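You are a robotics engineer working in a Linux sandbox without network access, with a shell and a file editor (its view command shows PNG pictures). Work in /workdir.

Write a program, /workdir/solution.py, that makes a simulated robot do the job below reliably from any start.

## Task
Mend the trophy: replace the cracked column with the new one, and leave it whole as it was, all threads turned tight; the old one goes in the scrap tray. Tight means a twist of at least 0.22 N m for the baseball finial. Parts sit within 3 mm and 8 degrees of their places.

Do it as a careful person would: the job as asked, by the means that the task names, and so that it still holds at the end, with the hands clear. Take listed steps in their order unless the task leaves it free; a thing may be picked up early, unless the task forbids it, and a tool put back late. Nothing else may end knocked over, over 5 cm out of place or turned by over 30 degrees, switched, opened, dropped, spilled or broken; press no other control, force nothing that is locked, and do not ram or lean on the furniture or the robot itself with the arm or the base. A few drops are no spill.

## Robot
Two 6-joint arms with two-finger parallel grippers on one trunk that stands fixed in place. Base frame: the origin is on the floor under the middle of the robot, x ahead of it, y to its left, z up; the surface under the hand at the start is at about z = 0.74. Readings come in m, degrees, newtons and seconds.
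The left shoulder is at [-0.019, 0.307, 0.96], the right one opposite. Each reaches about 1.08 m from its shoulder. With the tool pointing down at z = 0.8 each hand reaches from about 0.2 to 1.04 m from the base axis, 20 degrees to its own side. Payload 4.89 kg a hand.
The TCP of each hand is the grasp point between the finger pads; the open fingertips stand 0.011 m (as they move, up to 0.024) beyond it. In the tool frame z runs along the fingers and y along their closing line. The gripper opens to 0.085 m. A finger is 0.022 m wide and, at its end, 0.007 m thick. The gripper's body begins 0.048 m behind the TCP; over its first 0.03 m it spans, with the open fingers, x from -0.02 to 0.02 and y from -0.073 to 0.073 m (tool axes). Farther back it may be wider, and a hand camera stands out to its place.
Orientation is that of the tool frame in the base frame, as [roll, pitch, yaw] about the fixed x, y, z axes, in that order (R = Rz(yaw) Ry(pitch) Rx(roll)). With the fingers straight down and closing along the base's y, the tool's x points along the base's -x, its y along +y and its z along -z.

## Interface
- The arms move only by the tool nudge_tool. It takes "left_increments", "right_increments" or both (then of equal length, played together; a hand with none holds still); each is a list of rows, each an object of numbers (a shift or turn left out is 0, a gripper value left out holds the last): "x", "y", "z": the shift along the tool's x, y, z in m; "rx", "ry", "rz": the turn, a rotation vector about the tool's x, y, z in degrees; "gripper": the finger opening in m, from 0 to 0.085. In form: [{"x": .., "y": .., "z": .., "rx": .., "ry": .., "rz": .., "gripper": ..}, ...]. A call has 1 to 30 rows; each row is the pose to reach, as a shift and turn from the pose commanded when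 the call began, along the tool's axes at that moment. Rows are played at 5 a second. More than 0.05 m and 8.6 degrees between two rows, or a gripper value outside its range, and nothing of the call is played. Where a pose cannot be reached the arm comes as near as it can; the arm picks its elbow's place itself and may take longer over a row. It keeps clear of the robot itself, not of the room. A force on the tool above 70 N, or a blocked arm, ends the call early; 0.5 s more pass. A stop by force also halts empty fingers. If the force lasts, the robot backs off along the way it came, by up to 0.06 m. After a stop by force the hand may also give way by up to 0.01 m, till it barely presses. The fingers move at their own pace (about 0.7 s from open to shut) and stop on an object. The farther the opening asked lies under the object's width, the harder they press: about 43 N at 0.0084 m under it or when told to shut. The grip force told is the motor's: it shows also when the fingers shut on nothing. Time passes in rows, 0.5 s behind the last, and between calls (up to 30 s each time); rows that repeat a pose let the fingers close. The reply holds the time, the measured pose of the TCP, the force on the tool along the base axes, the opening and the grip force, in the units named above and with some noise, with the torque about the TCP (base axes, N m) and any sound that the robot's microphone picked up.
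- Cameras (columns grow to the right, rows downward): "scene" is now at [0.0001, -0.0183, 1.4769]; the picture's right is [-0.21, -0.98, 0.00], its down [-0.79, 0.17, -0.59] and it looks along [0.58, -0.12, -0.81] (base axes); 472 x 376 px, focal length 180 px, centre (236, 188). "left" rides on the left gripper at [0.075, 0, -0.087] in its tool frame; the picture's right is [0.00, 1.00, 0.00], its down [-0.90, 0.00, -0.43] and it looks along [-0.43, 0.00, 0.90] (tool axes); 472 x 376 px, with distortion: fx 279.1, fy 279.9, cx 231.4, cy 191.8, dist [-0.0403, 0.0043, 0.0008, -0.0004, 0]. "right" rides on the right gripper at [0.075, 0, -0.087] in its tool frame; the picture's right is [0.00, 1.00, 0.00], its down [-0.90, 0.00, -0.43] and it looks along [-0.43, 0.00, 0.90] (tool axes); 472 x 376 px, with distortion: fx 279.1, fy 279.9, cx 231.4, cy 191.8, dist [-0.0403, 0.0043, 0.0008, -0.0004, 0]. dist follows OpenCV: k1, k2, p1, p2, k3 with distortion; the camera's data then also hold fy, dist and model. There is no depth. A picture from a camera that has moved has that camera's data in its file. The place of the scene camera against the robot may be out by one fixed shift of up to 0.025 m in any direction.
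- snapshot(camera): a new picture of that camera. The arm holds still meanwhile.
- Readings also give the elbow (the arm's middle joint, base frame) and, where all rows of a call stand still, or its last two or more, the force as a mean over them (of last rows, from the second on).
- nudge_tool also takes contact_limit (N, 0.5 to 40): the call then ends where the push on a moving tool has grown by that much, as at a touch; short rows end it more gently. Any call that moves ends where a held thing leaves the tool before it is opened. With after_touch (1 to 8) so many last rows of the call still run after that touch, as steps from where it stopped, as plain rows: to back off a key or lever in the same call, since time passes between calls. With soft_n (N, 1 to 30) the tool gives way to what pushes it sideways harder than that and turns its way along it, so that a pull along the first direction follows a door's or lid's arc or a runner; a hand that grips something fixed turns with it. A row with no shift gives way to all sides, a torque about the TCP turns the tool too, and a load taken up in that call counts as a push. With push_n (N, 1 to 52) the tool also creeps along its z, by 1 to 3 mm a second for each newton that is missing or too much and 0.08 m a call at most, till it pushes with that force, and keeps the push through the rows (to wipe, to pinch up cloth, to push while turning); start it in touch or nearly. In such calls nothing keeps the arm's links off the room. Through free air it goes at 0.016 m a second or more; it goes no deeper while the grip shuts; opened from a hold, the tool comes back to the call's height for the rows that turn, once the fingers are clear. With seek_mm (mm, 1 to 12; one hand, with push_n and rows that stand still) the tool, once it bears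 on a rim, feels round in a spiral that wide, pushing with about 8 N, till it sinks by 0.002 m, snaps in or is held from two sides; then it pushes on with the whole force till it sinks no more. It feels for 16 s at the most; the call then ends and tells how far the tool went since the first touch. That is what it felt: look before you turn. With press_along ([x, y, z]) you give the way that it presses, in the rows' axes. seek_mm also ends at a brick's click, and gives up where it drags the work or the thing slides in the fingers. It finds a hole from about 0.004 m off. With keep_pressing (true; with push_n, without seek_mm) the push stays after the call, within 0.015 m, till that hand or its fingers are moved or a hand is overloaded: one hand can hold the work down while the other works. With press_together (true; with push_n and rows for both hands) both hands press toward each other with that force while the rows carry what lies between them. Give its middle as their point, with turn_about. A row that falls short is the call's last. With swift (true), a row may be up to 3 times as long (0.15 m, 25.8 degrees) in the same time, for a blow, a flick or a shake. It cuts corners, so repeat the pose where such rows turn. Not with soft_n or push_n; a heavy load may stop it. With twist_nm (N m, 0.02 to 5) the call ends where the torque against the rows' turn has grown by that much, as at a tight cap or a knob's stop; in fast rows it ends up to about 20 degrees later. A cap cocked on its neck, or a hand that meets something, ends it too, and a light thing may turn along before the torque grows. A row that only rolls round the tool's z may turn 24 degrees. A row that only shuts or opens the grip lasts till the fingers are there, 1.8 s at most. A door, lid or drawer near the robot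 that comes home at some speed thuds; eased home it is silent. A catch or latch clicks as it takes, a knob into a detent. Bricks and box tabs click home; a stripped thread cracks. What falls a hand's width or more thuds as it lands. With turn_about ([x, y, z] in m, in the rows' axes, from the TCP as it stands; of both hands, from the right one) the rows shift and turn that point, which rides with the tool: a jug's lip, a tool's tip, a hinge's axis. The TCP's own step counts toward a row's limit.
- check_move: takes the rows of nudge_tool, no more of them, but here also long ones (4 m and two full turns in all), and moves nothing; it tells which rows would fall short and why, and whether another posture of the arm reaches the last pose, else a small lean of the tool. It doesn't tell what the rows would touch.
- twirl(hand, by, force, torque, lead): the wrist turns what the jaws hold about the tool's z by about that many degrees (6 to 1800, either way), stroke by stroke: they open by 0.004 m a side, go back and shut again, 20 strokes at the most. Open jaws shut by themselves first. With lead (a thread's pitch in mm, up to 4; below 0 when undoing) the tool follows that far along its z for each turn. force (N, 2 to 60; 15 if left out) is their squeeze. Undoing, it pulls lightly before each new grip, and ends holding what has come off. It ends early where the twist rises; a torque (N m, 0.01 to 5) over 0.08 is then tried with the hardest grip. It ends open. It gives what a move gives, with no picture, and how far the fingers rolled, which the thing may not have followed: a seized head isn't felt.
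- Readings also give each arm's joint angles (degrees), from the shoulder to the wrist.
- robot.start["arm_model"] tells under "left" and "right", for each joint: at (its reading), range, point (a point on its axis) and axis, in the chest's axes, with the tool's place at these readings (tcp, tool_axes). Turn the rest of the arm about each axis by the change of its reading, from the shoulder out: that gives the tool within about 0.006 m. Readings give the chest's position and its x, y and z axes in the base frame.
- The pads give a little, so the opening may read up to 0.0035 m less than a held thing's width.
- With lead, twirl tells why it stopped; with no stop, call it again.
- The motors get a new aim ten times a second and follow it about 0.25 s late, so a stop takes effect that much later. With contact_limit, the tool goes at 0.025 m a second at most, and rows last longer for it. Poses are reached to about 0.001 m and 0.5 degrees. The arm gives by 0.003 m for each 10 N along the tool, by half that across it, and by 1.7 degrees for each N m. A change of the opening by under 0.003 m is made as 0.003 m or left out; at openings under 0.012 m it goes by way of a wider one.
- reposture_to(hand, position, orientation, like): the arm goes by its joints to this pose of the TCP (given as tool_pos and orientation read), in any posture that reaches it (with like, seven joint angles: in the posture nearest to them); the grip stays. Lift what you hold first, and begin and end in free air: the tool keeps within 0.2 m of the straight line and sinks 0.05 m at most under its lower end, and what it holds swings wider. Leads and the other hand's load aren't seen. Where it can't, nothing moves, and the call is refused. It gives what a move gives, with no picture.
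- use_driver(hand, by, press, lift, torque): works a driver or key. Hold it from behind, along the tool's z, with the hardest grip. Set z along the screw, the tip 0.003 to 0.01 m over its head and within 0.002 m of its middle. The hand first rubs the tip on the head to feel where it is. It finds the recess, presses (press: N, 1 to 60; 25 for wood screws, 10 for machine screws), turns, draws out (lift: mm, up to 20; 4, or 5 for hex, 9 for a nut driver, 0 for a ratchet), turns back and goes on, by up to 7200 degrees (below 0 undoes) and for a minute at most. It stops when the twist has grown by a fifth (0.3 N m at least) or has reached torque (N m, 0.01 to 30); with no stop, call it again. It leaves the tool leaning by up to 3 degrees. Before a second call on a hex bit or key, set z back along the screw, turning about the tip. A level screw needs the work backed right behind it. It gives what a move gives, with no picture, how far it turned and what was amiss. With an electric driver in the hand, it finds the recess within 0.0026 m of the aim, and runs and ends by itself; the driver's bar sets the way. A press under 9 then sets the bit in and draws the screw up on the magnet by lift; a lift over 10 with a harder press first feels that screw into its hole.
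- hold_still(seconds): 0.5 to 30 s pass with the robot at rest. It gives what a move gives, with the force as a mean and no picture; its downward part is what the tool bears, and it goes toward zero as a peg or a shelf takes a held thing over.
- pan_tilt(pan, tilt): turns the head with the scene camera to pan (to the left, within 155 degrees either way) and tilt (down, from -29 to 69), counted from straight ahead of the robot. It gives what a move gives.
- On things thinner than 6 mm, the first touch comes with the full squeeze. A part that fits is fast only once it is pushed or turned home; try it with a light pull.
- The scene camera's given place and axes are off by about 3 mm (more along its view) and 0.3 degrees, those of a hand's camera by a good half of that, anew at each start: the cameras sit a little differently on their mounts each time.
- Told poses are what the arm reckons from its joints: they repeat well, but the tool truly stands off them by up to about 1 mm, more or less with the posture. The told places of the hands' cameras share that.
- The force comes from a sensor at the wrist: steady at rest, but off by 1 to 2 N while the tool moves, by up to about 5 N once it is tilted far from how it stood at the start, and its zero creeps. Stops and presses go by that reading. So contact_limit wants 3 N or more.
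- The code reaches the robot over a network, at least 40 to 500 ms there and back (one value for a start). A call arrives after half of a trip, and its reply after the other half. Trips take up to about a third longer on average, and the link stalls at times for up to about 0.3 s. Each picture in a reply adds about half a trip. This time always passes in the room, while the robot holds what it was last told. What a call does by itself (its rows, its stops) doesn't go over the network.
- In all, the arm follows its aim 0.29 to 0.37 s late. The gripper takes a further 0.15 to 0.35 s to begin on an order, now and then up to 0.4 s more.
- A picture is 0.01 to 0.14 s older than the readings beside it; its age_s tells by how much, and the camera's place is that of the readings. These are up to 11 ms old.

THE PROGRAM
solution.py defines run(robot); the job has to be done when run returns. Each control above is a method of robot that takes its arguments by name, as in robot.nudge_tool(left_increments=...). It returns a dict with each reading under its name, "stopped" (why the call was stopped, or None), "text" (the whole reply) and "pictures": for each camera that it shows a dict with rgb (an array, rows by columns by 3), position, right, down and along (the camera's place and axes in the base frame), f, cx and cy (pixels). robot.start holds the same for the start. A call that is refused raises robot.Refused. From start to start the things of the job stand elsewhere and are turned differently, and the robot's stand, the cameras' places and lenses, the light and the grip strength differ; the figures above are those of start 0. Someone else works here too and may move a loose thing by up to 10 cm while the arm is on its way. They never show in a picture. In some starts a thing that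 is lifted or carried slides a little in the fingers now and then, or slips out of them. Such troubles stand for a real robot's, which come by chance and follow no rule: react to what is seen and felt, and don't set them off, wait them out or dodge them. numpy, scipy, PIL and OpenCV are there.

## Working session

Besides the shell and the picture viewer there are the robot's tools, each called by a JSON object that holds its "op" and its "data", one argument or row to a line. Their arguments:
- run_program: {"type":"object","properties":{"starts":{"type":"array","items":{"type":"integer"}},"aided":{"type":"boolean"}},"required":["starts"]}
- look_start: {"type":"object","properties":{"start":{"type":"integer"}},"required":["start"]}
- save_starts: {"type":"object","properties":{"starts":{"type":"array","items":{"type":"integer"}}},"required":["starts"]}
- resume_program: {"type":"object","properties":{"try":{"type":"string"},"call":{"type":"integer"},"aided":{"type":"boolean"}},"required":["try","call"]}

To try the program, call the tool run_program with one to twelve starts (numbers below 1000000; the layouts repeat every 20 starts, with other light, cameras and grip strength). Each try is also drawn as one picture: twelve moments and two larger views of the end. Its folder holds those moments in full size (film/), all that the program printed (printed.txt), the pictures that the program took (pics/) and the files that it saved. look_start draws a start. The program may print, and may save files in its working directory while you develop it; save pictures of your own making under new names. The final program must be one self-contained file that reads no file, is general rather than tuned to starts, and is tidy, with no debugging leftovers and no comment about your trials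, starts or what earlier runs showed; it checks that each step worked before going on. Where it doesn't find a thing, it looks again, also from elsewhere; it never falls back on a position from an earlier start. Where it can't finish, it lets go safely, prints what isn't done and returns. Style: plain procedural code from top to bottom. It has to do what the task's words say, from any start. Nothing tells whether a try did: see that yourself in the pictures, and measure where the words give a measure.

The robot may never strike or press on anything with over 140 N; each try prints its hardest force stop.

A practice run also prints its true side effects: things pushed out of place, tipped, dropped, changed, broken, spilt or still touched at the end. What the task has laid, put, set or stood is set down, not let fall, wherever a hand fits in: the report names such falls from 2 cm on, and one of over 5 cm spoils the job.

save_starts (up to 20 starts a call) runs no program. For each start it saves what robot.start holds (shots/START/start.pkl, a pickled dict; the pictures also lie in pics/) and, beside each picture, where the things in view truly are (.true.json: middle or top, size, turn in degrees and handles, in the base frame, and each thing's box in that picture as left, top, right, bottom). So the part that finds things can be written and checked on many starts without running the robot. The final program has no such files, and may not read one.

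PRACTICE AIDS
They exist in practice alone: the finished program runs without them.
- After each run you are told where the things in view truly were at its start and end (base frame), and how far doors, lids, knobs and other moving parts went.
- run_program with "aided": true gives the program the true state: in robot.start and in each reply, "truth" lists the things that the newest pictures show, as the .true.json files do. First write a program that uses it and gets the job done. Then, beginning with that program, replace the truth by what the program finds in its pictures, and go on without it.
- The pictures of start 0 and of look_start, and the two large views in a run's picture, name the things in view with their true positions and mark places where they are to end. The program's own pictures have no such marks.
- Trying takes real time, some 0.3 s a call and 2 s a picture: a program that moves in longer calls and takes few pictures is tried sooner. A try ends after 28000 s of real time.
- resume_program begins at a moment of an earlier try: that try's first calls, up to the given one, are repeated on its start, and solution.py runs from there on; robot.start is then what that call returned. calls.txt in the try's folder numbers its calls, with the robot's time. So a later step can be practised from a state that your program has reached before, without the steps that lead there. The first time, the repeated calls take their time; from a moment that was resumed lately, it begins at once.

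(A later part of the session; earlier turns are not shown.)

```bash
cd /workdir; cat src/45_fit.py src/50_find.py
```

```text
# ---------------------------------------------------------------- fitting the parts' shapes to pictures

def lathe_lines(shape, eye):
    """Points on the outline and creases of a round solid seen from a point of its own frame:
    places, tangents, outward directions and whether they are on the outline."""
    far = np.hypot(eye[0], eye[1])
    r, z, nr1, nz1, nr2, nz2, drawn, angle = shape.rings
    toward = far * np.cos(np.radians(angle - bearing(eye))) - r
    faces1, faces2 = nr1 * toward + nz1 * (eye[2] - z) > 0, nr2 * toward + nz2 * (eye[2] - z) > 0
    keep = (faces1 != faces2) | (faces1 & (drawn > 0))
    out = flat(angle)
    rings = [r[:, None] * out + z[:, None] * UP, flat(angle + 90),
             (nr1 + nr2)[:, None] * out + (nz1 + nz2)[:, None] * UP, (faces1 != faces2) & (r > 0.007)]
    r, z, nr, nz, side = shape.walls
    cosine = (r - nz * (eye[2] - z) / nr) / max(far, 1e-6)
    out = flat(bearing(eye) + side * np.degrees(np.arccos(np.clip(cosine, -1, 1))))
    walls = [r[:, None] * out + z[:, None] * UP, nr[:, None] * UP - nz[:, None] * out,
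             nr[:, None] * out + nz[:, None] * UP, r > 0]
    return [np.concatenate([a[keep], b[np.abs(cosine) < 1]]) for a, b in zip(rings, walls)]


def base_lines(eye):
    """The same for the marble base: the edges of its top."""
    points = rectangle(*BASE, 22)
    out = np.repeat([[0, -1, 0], [0, 1, 0], [-1, 0, 0], [1, 0, 0]], 22, axis=0).astype(float)
    return points, np.cross(UP, out), out + UP, ((eye - points) * out).sum(1) < 0


def covered(points, eye, bodies):
    """Which points lie behind one of the bodies."""
    ray = unit(eye - points)
    hidden = np.zeros(len(points), bool)
    for thing in bodies:
        shape = thing.shape
        heights, radius = ([0, BASE[2]], 0.08) if shape is None else (shape.heights, shape.width / 2)
        size = np.hypot(radius, np.ptp(heights) / 2)
        start, way = (points - thing.foot) @ thing.axes, ray @ thing.axes
        centre = np.mean(heights) * UP - start
        nearest = (centre * way).sum(1)
        near = (centre ** 2).sum(1) - nearest ** 2 < size ** 2
        along = nearest[near, None] + np.linspace(-size, size, 36)
        x, y, z = np.moveaxis(start[near, None] + along[..., None] * way[near, None], -1, 0)
        if shape is None:
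            depth = np.minimum(BASE[0] / 2 - np.abs(x), BASE[1] / 2 - np.abs(y))
        else:
            depth = np.interp(z, heights, shape.radii) - np.hypot(x, y)
        hidden[near] |= ((depth > 0.0005) & (z > heights[0]) & (z < heights[-1]) & (along > 0.001)).any(1)
    return hidden


def shown(view, points, bodies):
    """Which points are in the picture and hidden neither by bodies nor by the fingers."""
    seen = (np.abs(project(view, points) / view.size - 0.5) < 0.49).all(-1)
    seen &= (points - view.position) @ view.axes[:, 2] > 0.03
    if view.tool is not None:
        eye, local = [(p - view.tool[0]) @ view.tool[1] for p in (view.position, points)]
        tip = finger_reach(view.opening)
        for x in (0.011, 0.0, -0.011):
            share = (x - eye[0]) / np.minimum(local[:, 0] - eye[0], -1e-6)
            cross = eye + share[:, None] * (local - eye)
            inward = np.abs(cross[:, 1]) - view.opening / 2
            seen &= ~((share < 1) & (cross[:, 2] < tip + 0.001) & (inward > 0.0005)
                      & (inward < 0.009 + 0.6 * (tip - cross[:, 2])))
    seen[seen] = ~covered(points[seen], view.position, bodies)
    return seen


def lines(view, bodies, others):
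    """The bodies' lines that a picture should show: places, one pixel's step across them,
    and for each point of an outline the body's number (else -1)."""
    found = []
    for number, thing in enumerate(bodies):
        eye = (view.position - thing.foot) @ thing.axes
        points, tangents, outward, outline = base_lines(eye) if thing.shape is None else lathe_lines(thing.shape, eye)
        across = unit(np.cross(tangents, points - eye))
        across *= np.sign((across * outward).sum(1, keepdims=True) + 1e-12)
        found.append(np.column_stack([thing.foot + points @ thing.axes.T, across @ thing.axes.T,
                                      np.where(outline, number, -1)]))
    found = np.vstack(found)
    found = found[shown(view, found[:, :3], [*bodies, *others])]
    scale = (found[:, :3] - view.position) @ view.axes[:, 2] / view.focal[0]
    return found[:, :3], found[:, 3:6] * scale[:, None], found[:, 6].astype(int)


def edges(view, points, across, reach):
    """For each point: how far (px) across its line the strongest edge lies, and its strength (0 to 1)."""
    steps = np.arange(-reach - 0.75, reach + 0.76, 0.25)
    colours = sample(view.smooth, project(view, points[:, None] + steps[:, None] * across[:, None]))
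    slope = np.linalg.norm(colours[:, 4:] - colours[:, :-4], axis=-1)
    peaks = np.where((slope[:, 1:-1] >= slope[:, 2:]) & (slope[:, 1:-1] > slope[:, :-2]), slope[:, 1:-1], 0)
    steps = steps[3:-3]
    best = (peaks * (1 - 0.6 * (steps / reach) ** 2)).argmax(1)
    rows = np.arange(len(points))
    before, peak, after = slope[rows, best], peaks[rows, best], slope[rows, best + 2]
    fine = np.clip(0.125 * (after - before) / np.maximum(2 * peak - before - after, 1e-6), -0.15, 0.15)
    return steps[best] + fine, ramp(peak / (colours[rows, best + 3, 0] + 30), 0.012, 0.05)


def move_bodies(bodies, shift, turn=(0, 0, 0), pivot=0.0):
    matrix = Rotation.from_rotvec(turn).as_matrix()
    return [body(thing.name, pivot + matrix @ (thing.foot - pivot) + shift, matrix @ thing.axes) for thing in bodies]


def agreement(view, bodies, others, shifts=np.zeros((1, 3)), blur=0.0):
    """For each shift of the bodies: the contrast across their lines, how much of their own colour
    lies just inside their outline, and how much just outside (each 0 to 1)."""
    points, across, owner = lines(view, bodies, others)
    pick = slice(None, None, len(points) // 200 + 1)
    points, across, owner = points[pick], across[pick], owner[pick]
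    colours = np.array([thing.shape.colour if thing.shape else "white" for thing in bodies] + [None])[owner]
    if len(points) < 40 or not colours.any():
        return np.zeros((3, len(shifts)))
    across = across * max(2.0, blur / np.linalg.norm(across, axis=1).mean())
    inner, outer = [project(view, shifts[:, None] + points + side * across) for side in (-1, 1)]
    first, second = sample(view.smooth, inner), sample(view.smooth, outer)
    contrast = ramp(np.linalg.norm(first - second, axis=-1) / (first[..., 0] + 30), 0.02, 0.2)
    within, beyond = [np.hstack([sample(view.maps[c], side[:, colours == c]) for c in set(colours) - {None}])
                      for side in (inner, outer)]
    return np.array([contrast.mean(1), within.mean(1), beyond.mean(1)])


def slide(views, bodies, others, radius, plane=np.eye(3)[:2]):
    """The bodies, shifted within a plane to where they agree best with the pictures, and how well."""
    count = 2 * int(min(radius / 0.0015, 10)) + 1
    shifts = np.array(list(product(np.linspace(-radius, radius, count), repeat=2))) @ plane
    scores = np.mean([[1, 1, -1] @ agreement(view, bodies, others, shifts, 1.3 * radius / count) for view in views], 0)
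    best = (scores - 0.05 * (shifts ** 2).sum(1) / radius ** 2).argmax()
    return move_bodies(bodies, shifts[best]), scores[best]


def fit(views, bodies, others, play, axes=np.eye(3), camera_play=np.zeros(6)):
    """Moves bodies as one until their lines lie on the edges in the pictures. play tells how freely they may
    shift along and turn about the axes. With camera_play the hand camera's mounting is corrected too.
    Gives the bodies and the share of their lines that was found."""
    stiffness = (np.r_[play, camera_play] + 1e-7) ** -2
    pivot = np.mean([thing.foot if thing.shape is None else middle(thing) for thing in bodies], axis=0)
    total, share = np.zeros(12), 0.0
    for reach in (12, 10, 8, 6, 5) * bool(np.any(camera_play)) + (4, 3, 2.5, 2, 1.5, 1.5):
        normal, pull, hits = np.diag(stiffness), -total * stiffness, []
        for view in views:
            points, across, _ = lines(view, bodies, others)
            if len(points) < 40:
                continue
            miss, strength = edges(view, points, across, reach)
            rate = across / (across ** 2).sum(1, keepdims=True)
            jacobian = np.column_stack([rate @ axes, np.cross(points - pivot, rate) @ axes, -rate @ view.axes,
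                                        -np.cross(points - view.position, rate) @ view.axes])
            weight = strength * np.maximum(1 - (miss / (reach + 0.2)) ** 2, 0) ** 2
            normal += jacobian.T @ (jacobian * weight[:, None])
            pull += jacobian.T @ (miss * weight)
            hits.append(strength * (np.abs(miss) < 1.0))
        if not hits:
            return bodies, 0.0
        step = np.linalg.solve(normal, pull)
        total, share = total + step, np.concatenate(hits).mean()
        bodies, pivot = move_bodies(bodies, axes @ step[:3], axes @ step[3:6], pivot), pivot + axes @ step[:3]
        if np.any(camera_play):
            S.mounting = S.mounting + step[6:]
            for view in views:
                remount(view, step[6:])
    return bodies, share


def best_fit(views, bodies, others, play, axes, *rounds):
    """Like fit, but begun from many places: each round lists (shift, turn) from the best fit so far."""
    best = bodies, 0.0
    for jumps in rounds:
        starts = [move_bodies(best[0], shift, turn, middle(best[0][-1])) for shift, turn in jumps]
        best = max([best] + [fit(views, start, others, play, axes) for start in starts], key=lambda result: result[1])
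    return best


# ---------------------------------------------------------------- telling where the parts are

def in_hand(position, axes):
    """The held part in the base frame, with the tool at a pose."""
    return body(S.held.name, position + axes @ S.held.foot, axes @ S.held.axes)


def note_grip(thing, position, axes):
    """Notes how a part lies in the hand."""
    S.held = body(thing.name, axes.T @ (thing.foot - position), axes.T @ thing.axes)
    if thing.shape.two_faced and S.held.axes[2, 2] > 0:
        S.held = flipped(S.held)


def flipped(thing):
    return body(thing.name, thing.foot + thing.shape.height * thing.axes[:, 2], thing.axes * [-1, 1, -1])


def others_than(view, bodies):
    """The known things that may hide some bodies in a picture."""
    known = trophy_bodies() + list(S.loose.values()) + ([in_hand(*view.tool)] if S.held else [])
    return [thing for thing in known if thing.name not in [own.name for own in bodies]]


def likeness(views, bodies, others):
    return np.mean([[1, 1, -1] @ agreement(view, bodies, others)[:, 0] for view in views])


def note_trophy(bodies):
    yaw = S.trophy[2] + wrap(bearing(bodies[0].axes[:, 0]) - S.trophy[2], 180)
    S.trophy = np.array([*bodies[0].foot[:2], yaw])


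def see_trophy(view):
    """Whether the trophy shows near its known place, which is then corrected."""
    bodies = trophy_bodies()
    others = others_than(view, bodies)
    bodies, share = fit([view], slide([view], bodies, others, 0.009)[0], others, [0.002, 0.002, 0, 0, 0, 0.005])
    LOG("see_trophy", (bodies[0].foot[:2] - S.trophy[:2]) * 1000, share, likeness([view], bodies, others))
    if share < 0.52 or likeness([view], bodies, others) < 0.7:
        return False
    note_trophy(bodies)
    return True


def with_handles(views, thing, others):
    """The urn, turned about its axis to where its handles show; any other part as it is."""
    if thing.name != URN:
        return thing
    yaws = np.arange(-90.0, 90.0)
    axes = thing.axes @ np.array([turned(yaw) for yaw in yaws])
    along = np.vstack([np.gradient(half, axis=0) for half in np.split(HANDLES, 2)])
    points, along = [np.einsum("yij,kj->yki", axes, v).reshape(-1, 3) for v in (HANDLES, along)]
    points += thing.foot
    scores = -0.002 * np.abs(yaws)
    for view in views:
        across = 0.0045 * unit(np.cross(along, points - view.position))
        on, left, right = [sample(view.maps["gold"], project(view, points + side * across)) for side in (0, 1, -1)]
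        score = (on - (left + right) / 2) * shown(view, points, [thing, *others])
        scores += np.convolve(score.reshape(len(yaws), -1).sum(1), np.ones(3) / 3, "same")
    LOG("handles", yaws[scores.argmax()], scores.max())
    return body(URN, thing.foot, axes[scores.argmax()]) if scores.max() > 0.8 else thing


def see_part(view, thing):
    """The part as it shows near where it is thought to lie, or None."""
    others = others_than(view, [thing])
    play = [0.003, 0.003, 0, 0, 0, 0] if tilt(thing) < 1 else [0.003, 0.003, 0.0002, 0.002, 0.002, 0.05]
    bodies, share = max((fit([view], start, others, play) for start in ([thing], slide([view], [thing], others, 0.015)[0])),
                        key=lambda result: result[1])
    LOG("see_part", thing.name, (bodies[0].foot - thing.foot) * 1000, share, likeness([view], bodies, others))
    if share < 0.45 or likeness([view], bodies, others) < 0.55:
        return None
    return with_handles([view], bodies[0], others)


def see_held(view):
    """Whether the held part shows in the fingers. Notes how it lies there, for it may have slid."""
    thing, axes = in_hand(*view.tool), view.tool[1]
    ray, hinge = unit(middle(thing) - view.position), axes[:, 1]
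    down = np.cross(ray, hinge)
    near = [(a * ray + b * down, turn * hinge) for a in (-0.004, 0, 0.004) for b in (-0.001, 0.001) for turn in (-0.05, 0, 0.05)]
    for shifts, turns in ((np.linspace(-0.008, 0.008, 9), (-0.12, 0, 0.12)),
                          (np.linspace(-0.02, 0.02, 15), np.linspace(-1.8, 1.8, 21))):
        wide = [(shift * down, turn * hinge) for shift in shifts for turn in turns]
        bodies, share = best_fit([view], [thing], [], [0.003, 0.0003, 0.003, 0.01, 0.03, 0], axes, wide, near, near)
        LOG("see_held", thing.name, (middle(bodies[0]) - middle(thing)) @ axes * 1000, np.degrees(np.cross(thing.axes[:, 2], bodies[0].axes[:, 2]) @ axes), share)
        if share > (0.5 if thing.name == DISC else 0.62):
            note_grip(with_handles([view], bodies[0], []), *view.tool)
            return True
    return False


def on_rod(view, name):
    """Whether a part shows on the rod, on top of the others. Notes the finial's height."""
    below = [thing for thing in trophy_bodies() if thing.name != name]
    if abs(max(thing.foot[2] + thing.shape.height for thing in below[1:] if thing.name != "rod")
           - TABLE - SHAPES[name].seat) > 0.001:
        return False
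    start, loose = np.array([*S.trophy[:2], TABLE + SHAPES[name].seat]), name == FINIAL
    jumps = [(np.array([x, y, z]), (0, 0, 0)) for x, y in product((-0.002, 0, 0.002), repeat=2)
             for z in np.linspace(0, THREAD, 4 if loose else 1)]
    bodies, share = best_fit([view], [body(name, start)], below, [0.0003, 0.0003, 0.003 * loose, 0, 0, 0], np.eye(3), jumps)
    LOG("on_rod", name, (bodies[0].foot - start) * 1000, share, likeness([view], bodies, below))
    if share < 0.6 or likeness([view], bodies, below) < 0.8:
        return False
    if loose:
        S.unscrewed = np.clip(bodies[0].foot[2] - start[2], 0, THREAD)
    return True


def patches(view, name):
    """Places where a picture shows a part's colour that no known thing accounts for, the likeliest first."""
    shape, step = SHAPES[name], 0.004
    grid = table_grid(step)
    colour = sample(view.maps[shape.colour], project(view, grid)) > 0.4
    points = grid[colour]
    rays = (view.position - points) / (view.position[2] - TABLE)
    hidden = ~shown(view, points, [])
    for height in np.arange(0.0, min(0.28, view.position[2] - TABLE), 0.012):
        hidden[~hidden] = distance((points + height * rays)[~hidden], ("table", name)) < (0.006 if view.tool else 0.025)
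    colour[colour] = ~hidden
    colour = cv2.morphologyEx(colour.astype(np.uint8), cv2.MORPH_CLOSE, np.ones((3, 3), np.uint8))
    colour = cv2.morphologyEx(colour, cv2.MORPH_OPEN, np.ones((3, 3), np.uint8))
    _, _, stats, centres = cv2.connectedComponentsWithStats(colour)
    size = stats[1:, cv2.CC_STAT_AREA] * step ** 2 / (shape.width * max(shape.width, shape.height))
    spots = grid[0, 0] + step * np.column_stack([centres[1:, ::-1], 0 * size])
    spots += (view.position - spots) / (view.position[2] - TABLE) * min(shape.height, shape.width) / 2
    keep = (size > 0.12) & (size < 4) & (np.linalg.norm(spots[:, None, :2] - S.top[:, :2], axis=-1).min(1) < 0.02)
    return spots[keep][np.argsort(np.abs(np.log(size[keep])))]


def identify(views, name, spot):
    """The part as it lies near a spot in some pictures, any way up, or None."""
    shape, guesses = SHAPES[name], []
    others = others_than(views[0], [body(name, spot)])
    near_base = max(box_gaps(spot, S.trophy, BASE)[:2]) < 0.015
    for floor, tip in product((0, BASE[2])[:1 + near_base], range(0, 91 if shape.two_faced else 181, 15)):
        for yaw in np.linspace(0, 360, int(20 * np.sin(np.radians(tip))) + 1, endpoint=False):
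            thing = body(name, np.zeros(3), turned(yaw) @ Rotation.from_euler("y", tip, degrees=True).as_matrix())
            thing.foot += [*(spot - middle(thing))[:2], TABLE + floor - underside(thing)]
            guesses.append(slide(views, [thing], others, 0.02))
    guesses.sort(key=lambda guess: -guess[1])
    play = [0.003, 0.003, 0.003, 0.1, 0.1, 0.1]
    fits = [fit(views, fit(views, bodies, others, play)[0], others, play) for bodies, _ in guesses[:16]]
    bodies, share = max(fits, key=lambda result: result[1] + 0.3 * likeness(views, result[0], others))
    jumps = [(sign * 0.002 * axis, (0, 0, 0)) for sign in (-1, 1) for axis in np.eye(3)]
    jumps += [(np.zeros(3), 0.1 * flat(yaw)) for yaw in range(0, 360, 45)]
    (thing,), share = best_fit(views, bodies, others, play, np.eye(3), [(0, (0, 0, 0))] + jumps, jumps)
    LOG("identify", name, middle(thing), tilt(thing), underside(thing), share, likeness(views, [thing], others))
    if share < 0.55 or likeness(views, [thing], others) < 0.75 or underside(thing) < TABLE - 0.006:
        return None
    if shape.two_faced and tilt(thing) > 90:
        thing = flipped(thing)
    if tilt(thing) < 6 and abs(thing.foot[2] - TABLE) < 0.003:
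        thing = body(name, [*middle(thing)[:2], TABLE])
    return with_handles(views, thing, others)
```

```bash
cd /workdir; cat src/55_grip.py src/90_dev.py
```

```text
# ---------------------------------------------------------------- choosing grips and places

def grid_of(*values):
    return np.array(list(product(*values)), float).T


def poses_at(point, heading, lean=0.0, bank=0.0):
    return np.stack(np.broadcast_arrays(*point, heading, lean, bank), -1).astype(float)


def usual_grips(thing):
    """Poses in which the hand holds an upright part by its rim, and what speaks against each."""
    shape = thing.shape
    headings = bearing(thing.axes[:, 0]) + np.arange(0.0, 360.0, 180 if thing.name == URN else 10)
    a, tip = np.radians(shape.lean), finger_reach(shape.width - 0.003)
    below = tip * np.cos(a) + 0.011 * np.sin(a)
    ahead = tip * np.sin(a) - 0.011 * np.cos(a) + 0.003 if shape.lean else 0.0
    poses = shifted(poses_at(thing.foot, headings, shape.lean), (shape.hold + below) * UP - ahead * flat(headings))
    return poses, np.zeros(len(poses))


def other_grips(thing, lengthwise):
    """The same for a part that lies in any way: grips across its axis, by which it can be stood up,
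    or along its axis, by which it can only be moved."""
    shape = thing.shape
    around, lean, depth, aside = grid_of(range(0, 360, 12), [0] if lengthwise else range(-180, 180, 10),
                                         (0.005, 0.011, 0.018), (-0.005, 0, 0.005))
    axes = thing.axes @ frame(poses_at(np.zeros(3), around, lean, 90.0 * lengthwise))[1]
    width, height = (shape.height, shape.height / 2) if lengthwise else (shape.width, shape.waist)
    position = (thing.foot + height * thing.axes[:, 2] + aside[:, None] * axes[..., 0]
                - (finger_reach(width - 0.003) - depth)[:, None] * axes[..., 2])
    keep = axes[:, 2, 2] < -0.3
    poses, lean, depth, aside = pose_of(position[keep], axes[keep]), lean[keep], depth[keep], aside[keep]
    lean = wrap(lean, 180 if shape.two_faced else 360)
    stood = np.clip(lean, *LEANS)
    sine, cosine = np.sin(np.radians(stood)), np.cos(np.radians(stood))
    corner = height - depth * cosine - 0.011 * np.abs(sine) - aside * sine
    cost = (400 + 1500 * lengthwise + 10 * np.abs(lean - stood) + 6000 * np.maximum(0.001 - corner, 0)
            + 4000 * (0.018 - depth + np.abs(aside)) + np.abs(poses[:, 5]) + 0.01 * poses[:, 4] ** 2)
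    return poses, cost


def fits_round(poses, thing, width, opening):
    """Which grips keep the hand off the table, and the fingers off the urn's handles."""
    position, axes = frame(poses)
    spheres = np.vstack([hand_spheres(width), hand_spheres(opening)])
    fine = (position[:, 2:] + axes[:, 2] @ spheres[:, :3].T - spheres[:, 3]).min(1) > TABLE + 0.0015
    if thing.name == URN:
        x, y, z = np.einsum("pki,pij->jpk", thing.foot + HANDLES @ thing.axes.T - position[:, None], axes)
        fine &= ~((np.abs(x) < 0.0155) & (np.abs(y) > width / 2 - 0.006) & (z < finger_reach(width) + 0.004)).any(1)
    return fine


def plan_grip(thing):
    """The best grip on a loose part: its pose, the part's width in it, the opening to come with,
    and whether it is the usual one."""
    shape, plans = thing.shape, []
    kinds = [(usual_grips(thing), shape.width, True)] * bool(tilt(thing) < 4)
    kinds += [(other_grips(thing, False), shape.width, False), (other_grips(thing, True), shape.height, False)]
    for (poses, cost), width, usual in kinds:
        for spare, extra in ((0.026, 0), (0.01, 60)):
            opening = min(width + spare, 0.085)
            fine = np.flatnonzero(fits_round(poses, thing, width, opening))
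            fine = fine[np.argsort(cost[fine])[:400]]
            if len(fine):
                best, total = choose(poses[fine], -APPROACH * frame(poses[fine])[1][..., 2], opening, [thing.name], cost[fine])
                plans.append((total + extra, poses[fine[best]], width, opening, usual))
        if plans and min(plan[0] for plan in plans) < 400:
            break
    cost, *plan = min(plans, key=lambda plan: plan[0], default=[UNFIT])
    LOG("plan_grip", thing.name, cost, *plan)
    if cost >= UNFIT:
        raise Trouble(f"the fingers cannot get at the {thing.name}")
    return plan


def carry_poses(point, headings):
    """Poses that have the held part as upright as the hand can hold it, with its underside at a point."""
    x, y, z = S.held.axes[:, 2]
    lean, bank = np.clip(np.degrees(np.arctan2(-x, -z)), *LEANS), np.degrees(np.arcsin(np.clip(y, -1, 1)))
    lean, bank = (lean, bank) if abs(bank) < 45 else (0.0, 0.0)
    thing = in_hand(*frame([0, 0, 0, 0, lean, bank]))
    ahead, left, _ = middle(thing)
    return shifted(poses_at(point, headings, lean, bank),
                   -ahead * flat(headings) - left * flat(headings + 90) - underside(thing) * UP)


def wide():
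    return min(S.grip_width + 0.028, 0.085)


def placing(spot):
    """The best heading for setting the held part down at a spot, and its cost."""
    headings = np.arange(0.0, 360.0, 10.0)
    poses = carry_poses(spot, headings)
    best, cost = choose(poses, -APPROACH * frame(poses)[1][..., 2], wide())
    return headings[best], cost


def parking_place():
    """A free spot for the held part: near the trophy, easy to reach and well away from the table's edge."""
    gap = distance(S.free + 0.01 * UP, ["table"])
    reach = np.linalg.norm((S.free - S.arm.base)[:, :2], axis=1)
    cost = (np.linalg.norm(S.free[:, :2] - S.trophy[:2], axis=1) + 5 * np.maximum(0.11 - gap, 0)
            + 2 * np.maximum(np.abs(reach - 0.56) - 0.1, 0) + 2 * np.maximum(0.16 - S.inland, 0) + 10 * (gap < 0.06))
    best = min(np.argsort(cost)[:25], key=lambda i: 500 * cost[i] + placing(S.free[i])[1])
    if gap[best] < 0.06 or placing(S.free[best])[1] >= UNFIT:
        raise Trouble(f"there is no free place on the table for the {S.held.name}")
    return S.free[best]


def viewpoint(spot, distances, anew=False):
    """A pose from which the hand's camera has a clear sight of a spot; anew, from another side than now."""
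    heading, lean, far = grid_of(range(0, 360, 20), (-20, 0, 20), distances)
    poses = poses_at(spot, heading, lean)
    axes = frame(poses)[1]
    poses = shifted(poses, -far[:, None] * axes[..., 2])
    sight = spot + np.linspace(0.05, 1, 16)[:, None, None] * (poses[:, :3] + axes @ S.camera[0] - spot)
    cost = 600 * far + 0.7 * np.abs(lean - (20 if min(distances) < 0.2 else 0))
    cost += 2000 * np.maximum(0.025 - distance(sight, ["table"]), 0).sum(0)
    cost += 3 * anew * np.maximum(100 - np.abs(wrap(heading - pose_of(*S.aim)[3])), 0)
    best, cost = choose(poses, np.zeros(3), 0.085, cost=cost)
    return poses[best] if cost < UNFIT else None


import pickle as _pickle, time as _time, inspect as _inspect, copy as _copy
_D = SimpleNamespace(n=0, seen={}, t0=_time.time(), calls=0)
def LOG(*a):
    with open("log.txt", "a") as f:
        print(*[np.round(x, 4 if np.abs(x).max(initial=0) < 3 else 1).tolist() if isinstance(x, (np.ndarray, float, np.floating)) else x for x in a], file=f)
def _truth(reply):
    out = []
    for t in reply.get("truth", []):
        if "centre" not in t: continue
        now = (*t["centre"], t["yaw"], t["tilt"])
        if _D.seen.get(t["name"]) != now:
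            out.append("%s %s y%s t%s" % (t["name"].split()[-1] if "column" not in t["name"] else t["name"], t["centre"], t["yaw"], t["tilt"]))
        _D.seen[t["name"]] = now
    if out: LOG("      =", "; ".join(out))
def _where():
    names = [f.function for f in _inspect.stack(0)[2:]]
    return ".".join([n for n in names if n not in ("look", "play", "follow", "run", "persist", "<module>", "overviews")][:2][::-1])
def LOG_PLAY(rows, options):
    r = S.reply; _D.calls += 1
    last = {k: round(v, 4) for k, v in rows[-1].items() if abs(v) > 1e-4}
    LOG("  play", r["clock"], _where(), len(rows), last, options or "", "|", np.round(pose_of(*told_pose())[:3], 4).tolist(), np.round(pose_of(*told_pose())[3:], 1).tolist(), "F", r.get("right_mean force") or r["right_force"],
        "T", r["right_wrist_torque"], "w", r["right_gripper_width"], "j7", r["right_joint angles"][6], "err", (1000 * (told_pose()[0] - S.aim[0])).round(1), "STOP " + r["stopped"] if r["stopped"] else "")
    for l in r["text"].split("\n"):
        if l.strip() and not l.startswith(("chest", "head", "left_", "right_", "clock", "right joints allow", "left joints allow")): LOG("      |", l[:300])
    _truth(r)
def LOG_LOOK(camera, reply):
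    _D.n += 1
    name = "%03d_%s_%s_%s" % (_D.n, _where(), camera, (S.held.name if S.held else "none").replace(" ", "-"))
    state = {k: v for k, v in vars(S).items() if k not in ("robot", "reply", "top")}
    state["reply"] = {k: v for k, v in S.reply.items() if k not in ("pictures", "arm_model", "truth")}
    if _D.n < 4 or camera == "scene": state["top"] = getattr(S, "top", None)
    _pickle.dump((reply["pictures"][camera], reply.get("truth"), state), open(name + ".pkl", "wb"))
    LOG("LOOK", name, "real", round(_time.time() - _D.t0), "cpu", round(_time.process_time()))
    _truth(reply)
```

```bash
cd /workdir; cat src/60_job.py
```

```text
# ---------------------------------------------------------------- looking around

def look_at(spot, distances=(0.34,), anew=False):
    """A picture of a spot by the empty hand's camera, or from where the hand is if it cannot get there."""
    pose = viewpoint(np.array(spot, float), distances, anew)
    if pose is not None:
        travel(pose, 0.085)
    return look()


def overviews(spot):
    """Pictures of the table from more and more places, beginning at a spot."""
    for x, y in [spot[:2], spot[:2], (0.45, -0.42), (0.45, 0.1), (0.66, -0.3), (0.66, 0.1), (0.35, -0.15)]:
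        yield look_at([x, y, TABLE], (0.36, 0.42), anew=True)
        yield look("scene")


def survey():
    """Finds the leaflet, the tray, the trophy and the free table with the head's camera."""
    position, axes = told_pose("left")
    shift = axes.T @ (np.array([0.40, 0.50, 1.20]) - position)
    count = int(np.ceil(np.linalg.norm(shift) / 0.045))
    S.reply = S.robot.nudge_tool(left_increments=[row(shift * (i + 1) / count) for i in range(count)])
    view = make_view(S.robot.start["pictures"]["scene"], "scene")
    for y, pan in ((-0.55, -12), (-0.6, 5), (0.1, -25), (-0.55, -12), (None, None)):
        for name, find in (("leaflet", find_leaflet), ("tray", find_tray), ("trophy", find_trophy)):
            if getattr(S, name) is None:
                setattr(S, name, find(view))
        found = S.tray is not None and S.trophy is not None and find_table(view)
        LOG("survey", S.leaflet, S.tray, S.trophy, found)
        if y is None or found and S.leaflet is not None:
            break
        travel(upright_pose([0.42, y, 1.22], 0))
        S.robot.pan_tilt(pan=pan, tilt=52)
        view = look("scene")
    if not found:
        raise Trouble("the trophy, the tray and room to work in were not all found")
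    make_view(S.robot.start["pictures"]["right"], "right")


def locate_trophy():
    """Measures the trophy's place from above, and with it how the hand's camera is mounted. Gives a picture."""
    loose = list(S.loose.values())
    for view in overviews(S.trophy):
        results = []
        for radius in (0.04, 0.13) * bool(view.tool):
            bodies = trophy_bodies()
            for share in (1, 0.25, 0.08):
                bodies, score = slide([view], bodies, loose, share * radius)
            results.append((score, bodies))
        score, bodies = max(results, key=lambda result: result[0], default=(0, None))
        LOG("locate", score)
        if score < 0.7:
            continue
        note_trophy(bodies)
        views, mounting = [view], S.mounting
        for height, roll in ((0.29, -110), (0.29, 25), (0.28, 160)):
            travel(upright_pose(seat("rod") + height * UP, roll), 0.085)
            views.append(look())
        for _ in range(3):
            base, *round_parts = trophy_bodies()
            yaws = S.trophy[2] + np.arange(-90, 90, 3.0)
            yaw = max(yaws, key=lambda yaw: likeness(views, [body("base", base.foot, turned(yaw))], round_parts))
            S.trophy[2] = yaw
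            bodies, share = fit(views, trophy_bodies(), loose, [0.005, 0.005, 0, 0, 0, 0.05],
                                camera_play=[0.002] * 3 + [0.0007] * 3)
            note_trophy(bodies)
            LOG("calibrate", S.trophy, share, S.mounting * 1000)
            if share > 0.68:
                break
        if share > 0.55:
            return views[-1]
        S.mounting = mounting
    raise Trouble("the trophy was not found")


def locate_tray():
    for view in overviews(S.tray):
        place = find_tray(view)
        if place is not None:
            S.tray = place
            LOG("tray", place)
            return
    raise Trouble("the scrap tray was not found")


def inspect(name, spot):
    """Looks at a spot from two sides. Tells whether the part lies there, and notes how."""
    views = [look_at(spot, (0.11, 0.16, 0.22, 0.3))]
    nearby = [patch for patch in patches(views[0], name) if np.linalg.norm(patch - spot) < 0.05]
    spot = nearby[0] if nearby else spot
    views.append(look_at(spot, (0.11, 0.16, 0.22, 0.3), anew=True))
    thing = identify(views, name, spot)
    if thing is not None:
        S.loose[name] = thing
    return thing is not None


def search(name, spot, views=()):
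    """Finds a part whose place is not known."""
    tried = []
    on_base = [seat("cup") + side * 0.045 * flat(S.trophy[2]) + 0.045 * UP for side in (-1, 1)]
    for number, view in enumerate(chain(views, overviews(spot))):
        for patch in [*patches(view, name)[:3], *on_base * (number == 3)]:
            if all(np.linalg.norm(patch - other) > 0.025 for other in tried):
                tried.append(patch)
                if inspect(name, patch):
                    return
    raise Trouble(f"the {name} was not found")


# ---------------------------------------------------------------- handling the parts

def over_rod():
    return seat("rod") + (ROD_TOP + 0.016) * UP


def check_trophy():
    view = look()
    if not see_trophy(view):
        raise Trouble("the trophy is not as it was expected")
    return view


def grasp(thing, width):
    if not close_to(width):
        raise Trouble(f"the fingers missed the {thing.name}")
    note_grip(thing, *told_pose())


def set_down(spot):
    """Sets the held part down on the table or in the tray, as upright as the grip allows."""
    heading, name = placing(spot)[0], S.held.name
    travel(carry_poses(spot + 0.04 * UP, heading))
    view = look()
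    see_held(view)
    if spot[2] > TABLE:
        around = spot + circle(0.04, 0, 24)
        around = around[shown(view, around, [in_hand(*view.tool)])]
        if (sample(view.maps["red"], project(view, around)) < 0.3).sum() > len(around) / 4:
            raise Trouble("the scrap tray is not below the hand")
    follow(leg(pose_of(*S.aim), nearest_turn(carry_poses(spot + 0.02 * UP, heading))))
    if feel(-0.026 * UP, 4, slack=0.009) > 0.02:
        raise Trouble(f"something is in the way of the {name}")
    thing = in_hand(*told_pose())
    open_to(wide())
    shift_by(-APPROACH * S.aim[1][:, 2])
    thing = see_part(look(), body(name, [*middle(thing)[:2], spot[2]], turned(bearing(thing.axes[:, 0]))))
    if thing is None:
        shift_by(0.06 * UP)
        search(name, spot, [look_at(spot, (0.2, 0.3))])
    else:
        S.loose[name] = thing


def nearest_turn(pose):
    heading = pose_of(*S.aim)[3]
    return np.r_[pose[:3], heading + wrap(pose[3] - heading), pose[4:]]


def check_loose(name):
    """Looks for a loose part where it was. Gives how far it is from there."""
    before = S.loose.pop(name)
    thing = see_part(look(), before)
    if thing is None:
        raise Trouble(f"the {name} is not where it was")
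    S.loose[name] = thing
    twist = Rotation.from_matrix(before.axes.T @ thing.axes).magnitude()
    return middle(thing) - middle(before), np.degrees(twist)


def fetch(name):
    """Takes up a loose part, upright and in the usual grip. One that lies otherwise is first stood up."""
    for _ in range(8):
        pose, width, opening, usual = plan_grip(S.loose[name])
        way = APPROACH * frame(pose)[1][:, 2]
        travel(shifted(pose, -way), opening)
        moved, twist = check_loose(name)
        if np.linalg.norm(moved) > 0.008 or twist > 5:
            continue
        pose = shifted(pose, moved)
        trim(pose[:3] - way)
        shift_by(0.4 * way)
        left = feel(pose[:3] - told_pose()[0], 6)
        moved, _ = check_loose(name)
        if left > 0.004 or np.linalg.norm(moved) > 0.005:
            shift_by(-way)
            continue
        trim(pose[:3])
        grasp(S.loose.pop(name), width)
        shift_by(0.04 * UP, 0.01)
        see_held(look())
        if usual:
            return
        set_down(parking_place())
    raise Trouble(f"the {name} could not be taken up")


def take_off(name):
    """Lifts the uppermost part off the rod."""
    rise = over_rod() - seat(name)
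    thing = body(name, seat(name), turned(S.trophy[2]))
    opening = min(thing.shape.width + 0.026, 0.085)
    if name == URN:
        travel(upright_pose(over_rod() + 0.04 * UP, wrist_roll()), opening)
        thing = with_handles([check_trophy()], thing, [])
    poses, _ = usual_grips(thing)
    best, cost = choose(poses, rise, opening, ["trophy"])
    if cost >= UNFIT:
        raise Trouble(f"the hand cannot get at the {name}")
    offset = poses[best, :3] - seat(name)
    travel(shifted(poses[best], rise), opening)
    check_trophy()
    trim(over_rod() + offset)
    shift_by(0.03 * UP - rise)
    check_trophy()
    trim(seat(name) + offset + 0.03 * UP)
    if feel(-0.03 * UP, 6) > 0.004:
        raise Trouble(f"something is in the fingers' way beside the {name}")
    trim(seat(name) + offset)
    grasp(body(name, seat(name), thing.axes), thing.shape.width)
    S.stack.pop()
    if feel(rise, 12) > 0.005:
        raise Trouble(f"the {name} does not come up the rod")
    view = look()
    see_trophy(view)
    see_held(view)


def bring_over_rod(heading):
    """Brings the held part upright over the rod's tip, by sight of both. heading is a function,
    since the part may turn out to lie otherwise in the hand."""
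    name = S.held.name
    travel(carry_poses(over_rod() + 0.02 * UP + 0.03 * flat(heading() + 90) - 0.03 * flat(heading()), heading()))
    if not see_held(check_trophy()):
        raise Trouble(f"the {name} cannot be made out in the fingers")
    for _ in range(3):
        pose = carry_poses(over_rod(), heading())
        if tilt(in_hand(*frame(pose))) > 1.5:
            raise Trouble(f"the {name} lies too crooked in the fingers")
        travel(pose)
        trim(pose[:3])
        before = S.held
        see_held(look())
        if np.linalg.norm(S.held.foot - before.foot) < 0.002 and S.held.axes[:, 2] @ before.axes[:, 2] > 0.999:
            S.held = before
            return
    raise Trouble(f"the {name} does not stay put in the fingers")


def urn_heading():
    """The heading that has the held urn's handles along the base."""
    return S.trophy[2] - bearing(in_hand(*frame(carry_poses(over_rod(), 0.0))).axes[:, 0])


def put_on(name):
    """Slides the held part down the rod to its place."""
    turns = np.arange(0.0, 360.0, 180 if name == URN else 10)
    start = urn_heading if name == URN else float
    best, cost = choose(carry_poses(seat(name), start() + turns), over_rod() - seat(name), wide(), ["trophy"],
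                        turns * (name == URN))
    if cost >= UNFIT:
        raise Trouble(f"the hand cannot bring the {name} to its place")
    bring_over_rod(lambda: start() + turns[best])
    if feel(-0.028 * UP, 5) > 0.004:
        raise Trouble(f"the {name} does not go onto the rod")
    feel(seat(name) - over_rod() + 0.036 * UP, 10)
    left = in_hand(*told_pose()).foot[2] - seat(name)[2]
    if feel(-(left + 0.005) * UP, 5, slack=0.0075) > 0.011:
        raise Trouble(f"the {name} does not go down the rod")
    open_to(wide())
    S.stack.append(name)
    shift_by(over_rod() - seat(name) + 0.01 * UP)


# ---------------------------------------------------------------- the finial's thread

def grip_finial(roll, low=False):
    """Takes the finial on the rod by its ball. Low, the fingertips also bear on the urn."""
    position = usual_grips(body(FINIAL, seat(FINIAL)))[0][0, :3]
    if abs(roll - wrist_roll()) > 2:
        roll_by(roll - wrist_roll())
    if low:
        open_to(0.042)
        trim(position - 0.009 * UP)
        shift_by(-0.012 * UP, 0.002, contact_limit=8)
    else:
        trim(position)
    if not close_to(SHAPES[FINIAL].width):
        raise Trouble("the fingers missed the finial")


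def let_go_finial():
    play([row((0, 0, -0.0003 * S.reply["right_force"][2]))])
    open_to(0.048)
    S.aim = told_pose()


def lower_over_finial(roll):
    travel(upright_pose(seat("rod") + 0.29 * UP, roll), 0.06)
    check_trophy()
    position = usual_grips(body(FINIAL, seat(FINIAL)))[0][0, :3]
    trim(np.r_[position[:2], told_pose()[0][2]])
    if feel(position - told_pose()[0], 6) > 0.004:
        raise Trouble("something is in the fingers' way beside the finial")


def twists(angle, count, **options):
    """Turns in small steps, and gives the torque after each."""
    torques = []
    while len(torques) < count and abs(wrist_roll() + angle) < 168:
        roll_by(angle, **options)
        torques.append(abs(S.reply["right_wrist_torque"][2]))
    return torques


def unscrew():
    """Undoes the finial and lifts it off. While it is tight, the hand presses the trophy to the table."""
    lower_over_finial(160)
    for attempt in range(5 * (S.unscrewed < 0.002)):
        if attempt == 4:
            raise Trouble("the finial does not come loose")
        grip_finial(160, low=True)
        play([row((0, 0, 0.003))] * 2)
        twists(-8, 4)
        let_go_finial()
        grip_finial(wrist_roll())
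        play([row((0, 0, 0.004))] * 2)
        loose = np.mean(twists(-8, 3)) < 0.22
        let_go_finial()
        if loose:
            break
    play([row()] * 3)
    weightless = S.reply["right_mean force"][2]
    for _ in range(12):
        grip_finial(165)
        roll_by(-330, -PITCH * 330 / 360)
        S.unscrewed = min(S.unscrewed + PITCH * 330 / 360, THREAD)
        for pulls in (1, 2, 3):
            play([row((0, 0, -0.0015))] * 3)
            if S.reply["right_mean force"][2] < weightless - 2.0:
                break
        else:
            note_grip(body(FINIAL, seat(FINIAL) + 0.0045 * UP), *told_pose())
            S.stack.pop()
            if feel(0.025 * UP, 6) > 0.005:
                raise Trouble("the finial does not come off the rod")
            see_trophy(look())
            return
        play([row((0, 0, 0.0015 * pulls))])
        open_to(0.048)
    raise Trouble("the finial does not come off its thread")


def start_thread():
    """Sets the held finial on the rod and gives it a first turn about its own axis."""
    bring_over_rod(lambda: upright_pose(over_rod(), -160)[3])
    feel(-0.03 * UP, 3, slack=0.012)
    foot = np.r_[S.trophy[:2], in_hand(*told_pose()).foot[2]]
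    LOG("finial set", foot[2] - TABLE - SHAPES[FINIAL].seat)
    if foot[2] > TABLE + ROD_TOP - 0.001:
        raise Trouble("the finial does not go onto the rod")
    follow(carry_poses(foot, pose_of(*S.aim)[3] - np.arange(0, 321, 8.0)), push_n=5, twist_nm=0.25)
    S.unscrewed = THREAD - PITCH
    let_go_finial()
    S.stack.append(FINIAL)
    shift_by(0.045 * UP)


def tighten():
    """Screws the finial home, pressing the trophy to the table, until the torque is well over what is asked."""
    lower_over_finial(-165)
    for _ in range(14):
        grip_finial(-165)
        push, step, limit = (15, 12, 0.15) if S.unscrewed < 0.003 else (5, 23.5, 0.2)
        play([row()] * 2, push_n=push)
        stopped = roll_by(330, step=step, twist_nm=limit, push_n=push)
        S.unscrewed = max(S.unscrewed - PITCH * (wrist_roll() + 165) / 360, 0.0)
        torques = twists(8, 5, push_n=15) if stopped else []
        LOG("torques", torques)
        let_go_finial()
        if len(torques) >= 4 and sorted(torques)[-2] > 0.3:
            open_to(0.085)
            shift_by(0.05 * UP)
            return
    raise Trouble("the finial does not get tight")


# ---------------------------------------------------------------- the job

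def in_tray(thing):
    return max(box_gaps(middle(thing), S.tray, TRAY)[:2]) < -0.015 and underside(thing) < TABLE + 0.012


def find_new(name):
    if name not in S.loose:
        search(name, S.trophy, [look("scene")])


def clear_away(name):
    """Takes a part off the trophy and stands it on the table."""
    if name in S.stack:
        unscrew() if name == FINIAL else take_off(name)
    elif tilt(S.loose[name]) < 1 and distance(middle(S.loose[name]), ["table", name]) > 0.06:
        return
    else:
        fetch(name)
    set_down(parking_place())


def scrap(name):
    """Puts the cracked column into the tray."""
    locate_tray()
    if name in S.stack:
        take_off(name)
    elif in_tray(S.loose[name]):
        return
    else:
        fetch(name)
    set_down(np.array([*S.tray[:2], TABLE + TRAY_FLOOR]))
    if not in_tray(S.loose[name]):
        raise Trouble(f"the {name} is not in the tray")


def mount(name):
    """Puts a part in its place on the trophy."""
    if name not in S.stack:
        fetch(name)
        start_thread() if name == FINIAL else put_on(name)
    if name == FINIAL:
        tighten()
    view = check_trophy()
    if not on_rod(view, name):
        raise Trouble(f"the {name} is not seen in its place")
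    if name == FINIAL and S.unscrewed > 0.0025:
        unscrew()
        raise Trouble("the finial got tight before it was home")
    for attempt in range(4 * (name == URN)):
        urn = with_handles([view], body(URN, seat(URN), turned(S.trophy[2])), [])
        if abs(wrap(bearing(urn.axes[:, 0]) - S.trophy[2])) < 4.5:
            return
        if attempt == 3:
            raise Trouble("the urn's handles do not stay along the base")
        take_off(URN)
        put_on(URN)
        view = check_trophy()


def back_off():
    """Gets the hand clear, and sets down what it holds."""
    position, axes = told_pose()
    S.aim = position, axes
    if not S.held and S.reply["right_gripper_width"] < 0.06:
        open_to(min(S.reply["right_gripper_width"] + 0.026, 0.085))
    if S.trophy is not None:
        lowest = in_hand(position, axes).foot if S.held else position - 0.04 * UP
        at_rod = np.linalg.norm(lowest[:2] - S.trophy[:2]) < 0.04
        rise = (over_rod()[2] if at_rod else TABLE + (0.04 if S.held else 0.1)) - lowest[2]
        if rise > 0.002 and feel(rise * UP, 15) > 0.01 and S.held and at_rod:
            S.stack.append(S.held.name)
            open_to(wide())
            feel(rise * UP, 15)
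    if S.held:
        set_down(parking_place())


def regroup(name):
    """After a mishap: finds out anew where the trophy and the part are."""
    spot = told_pose()[0]
    back_off()
    view = look_at(seat("rod") + 0.1 * UP, (0.2, 0.24))
    if name not in S.loose and name not in S.stack and on_rod(view, name):
        S.stack.append(name)
    if not see_trophy(view):
        view = locate_trophy()
    if S.stack[-1:] == [name] and not on_rod(view, name):
        S.stack.pop()
    if name not in S.loose and name not in S.stack:
        search(name, spot)


def persist(step, name):
    """Does a step of the job, beginning it anew after each mishap."""
    for attempt in range(7):
        try:
            if attempt:
                regroup(name)
            return step(name)
        except Trouble as trouble:
            print(f"Mishap with the {name}: {trouble}.")
            LOG("TROUBLE", trouble)
    raise Trouble(f"gave up on the {name}")


def run(robot):
    S.robot, S.reply = robot, robot.start
    S.arm, S.aim = measure_arm(robot.start), told_pose()
    position, axes = camera_of(robot.start["pictures"]["right"])
    S.camera = S.aim[1].T @ (position - S.aim[0]), S.aim[1].T @ axes
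    S.mounting, S.table_tone = np.zeros(6), {}
    S.leaflet = S.tray = S.trophy = S.free = S.held = None
    upper = [RING, DISC, RISER, URN, FINIAL]
    S.stack, S.loose, S.unscrewed = [OLD] + upper, {}, 0.0

    steps = [(find_new, NEW, "finding the")]
    steps += [(clear_away, name, "taking off the") for name in reversed(upper)]
    steps += [(scrap, OLD, "scrapping the")]
    steps += [(mount, name, "mounting the") for name in [NEW] + upper]
    try:
        survey()
        locate_trophy()
        while steps:
            LOG("STEP", *steps[0][:0:-1])
            persist(*steps[0][:2])
            steps.pop(0)
        print("The trophy is mended, and the cracked column is in the scrap tray.")
    except Trouble as trouble:
        print(f"Stopped: {trouble}. Not done: " + ", ".join(f"{words} {name}" for _, name, words in steps) + ".")
    try:
        back_off()
        shift_by(max(TABLE + 0.38 - told_pose()[0][2], 0.001) * UP)
    except Trouble as trouble:
        print(f"The hand could not get clear: {trouble}.")
```

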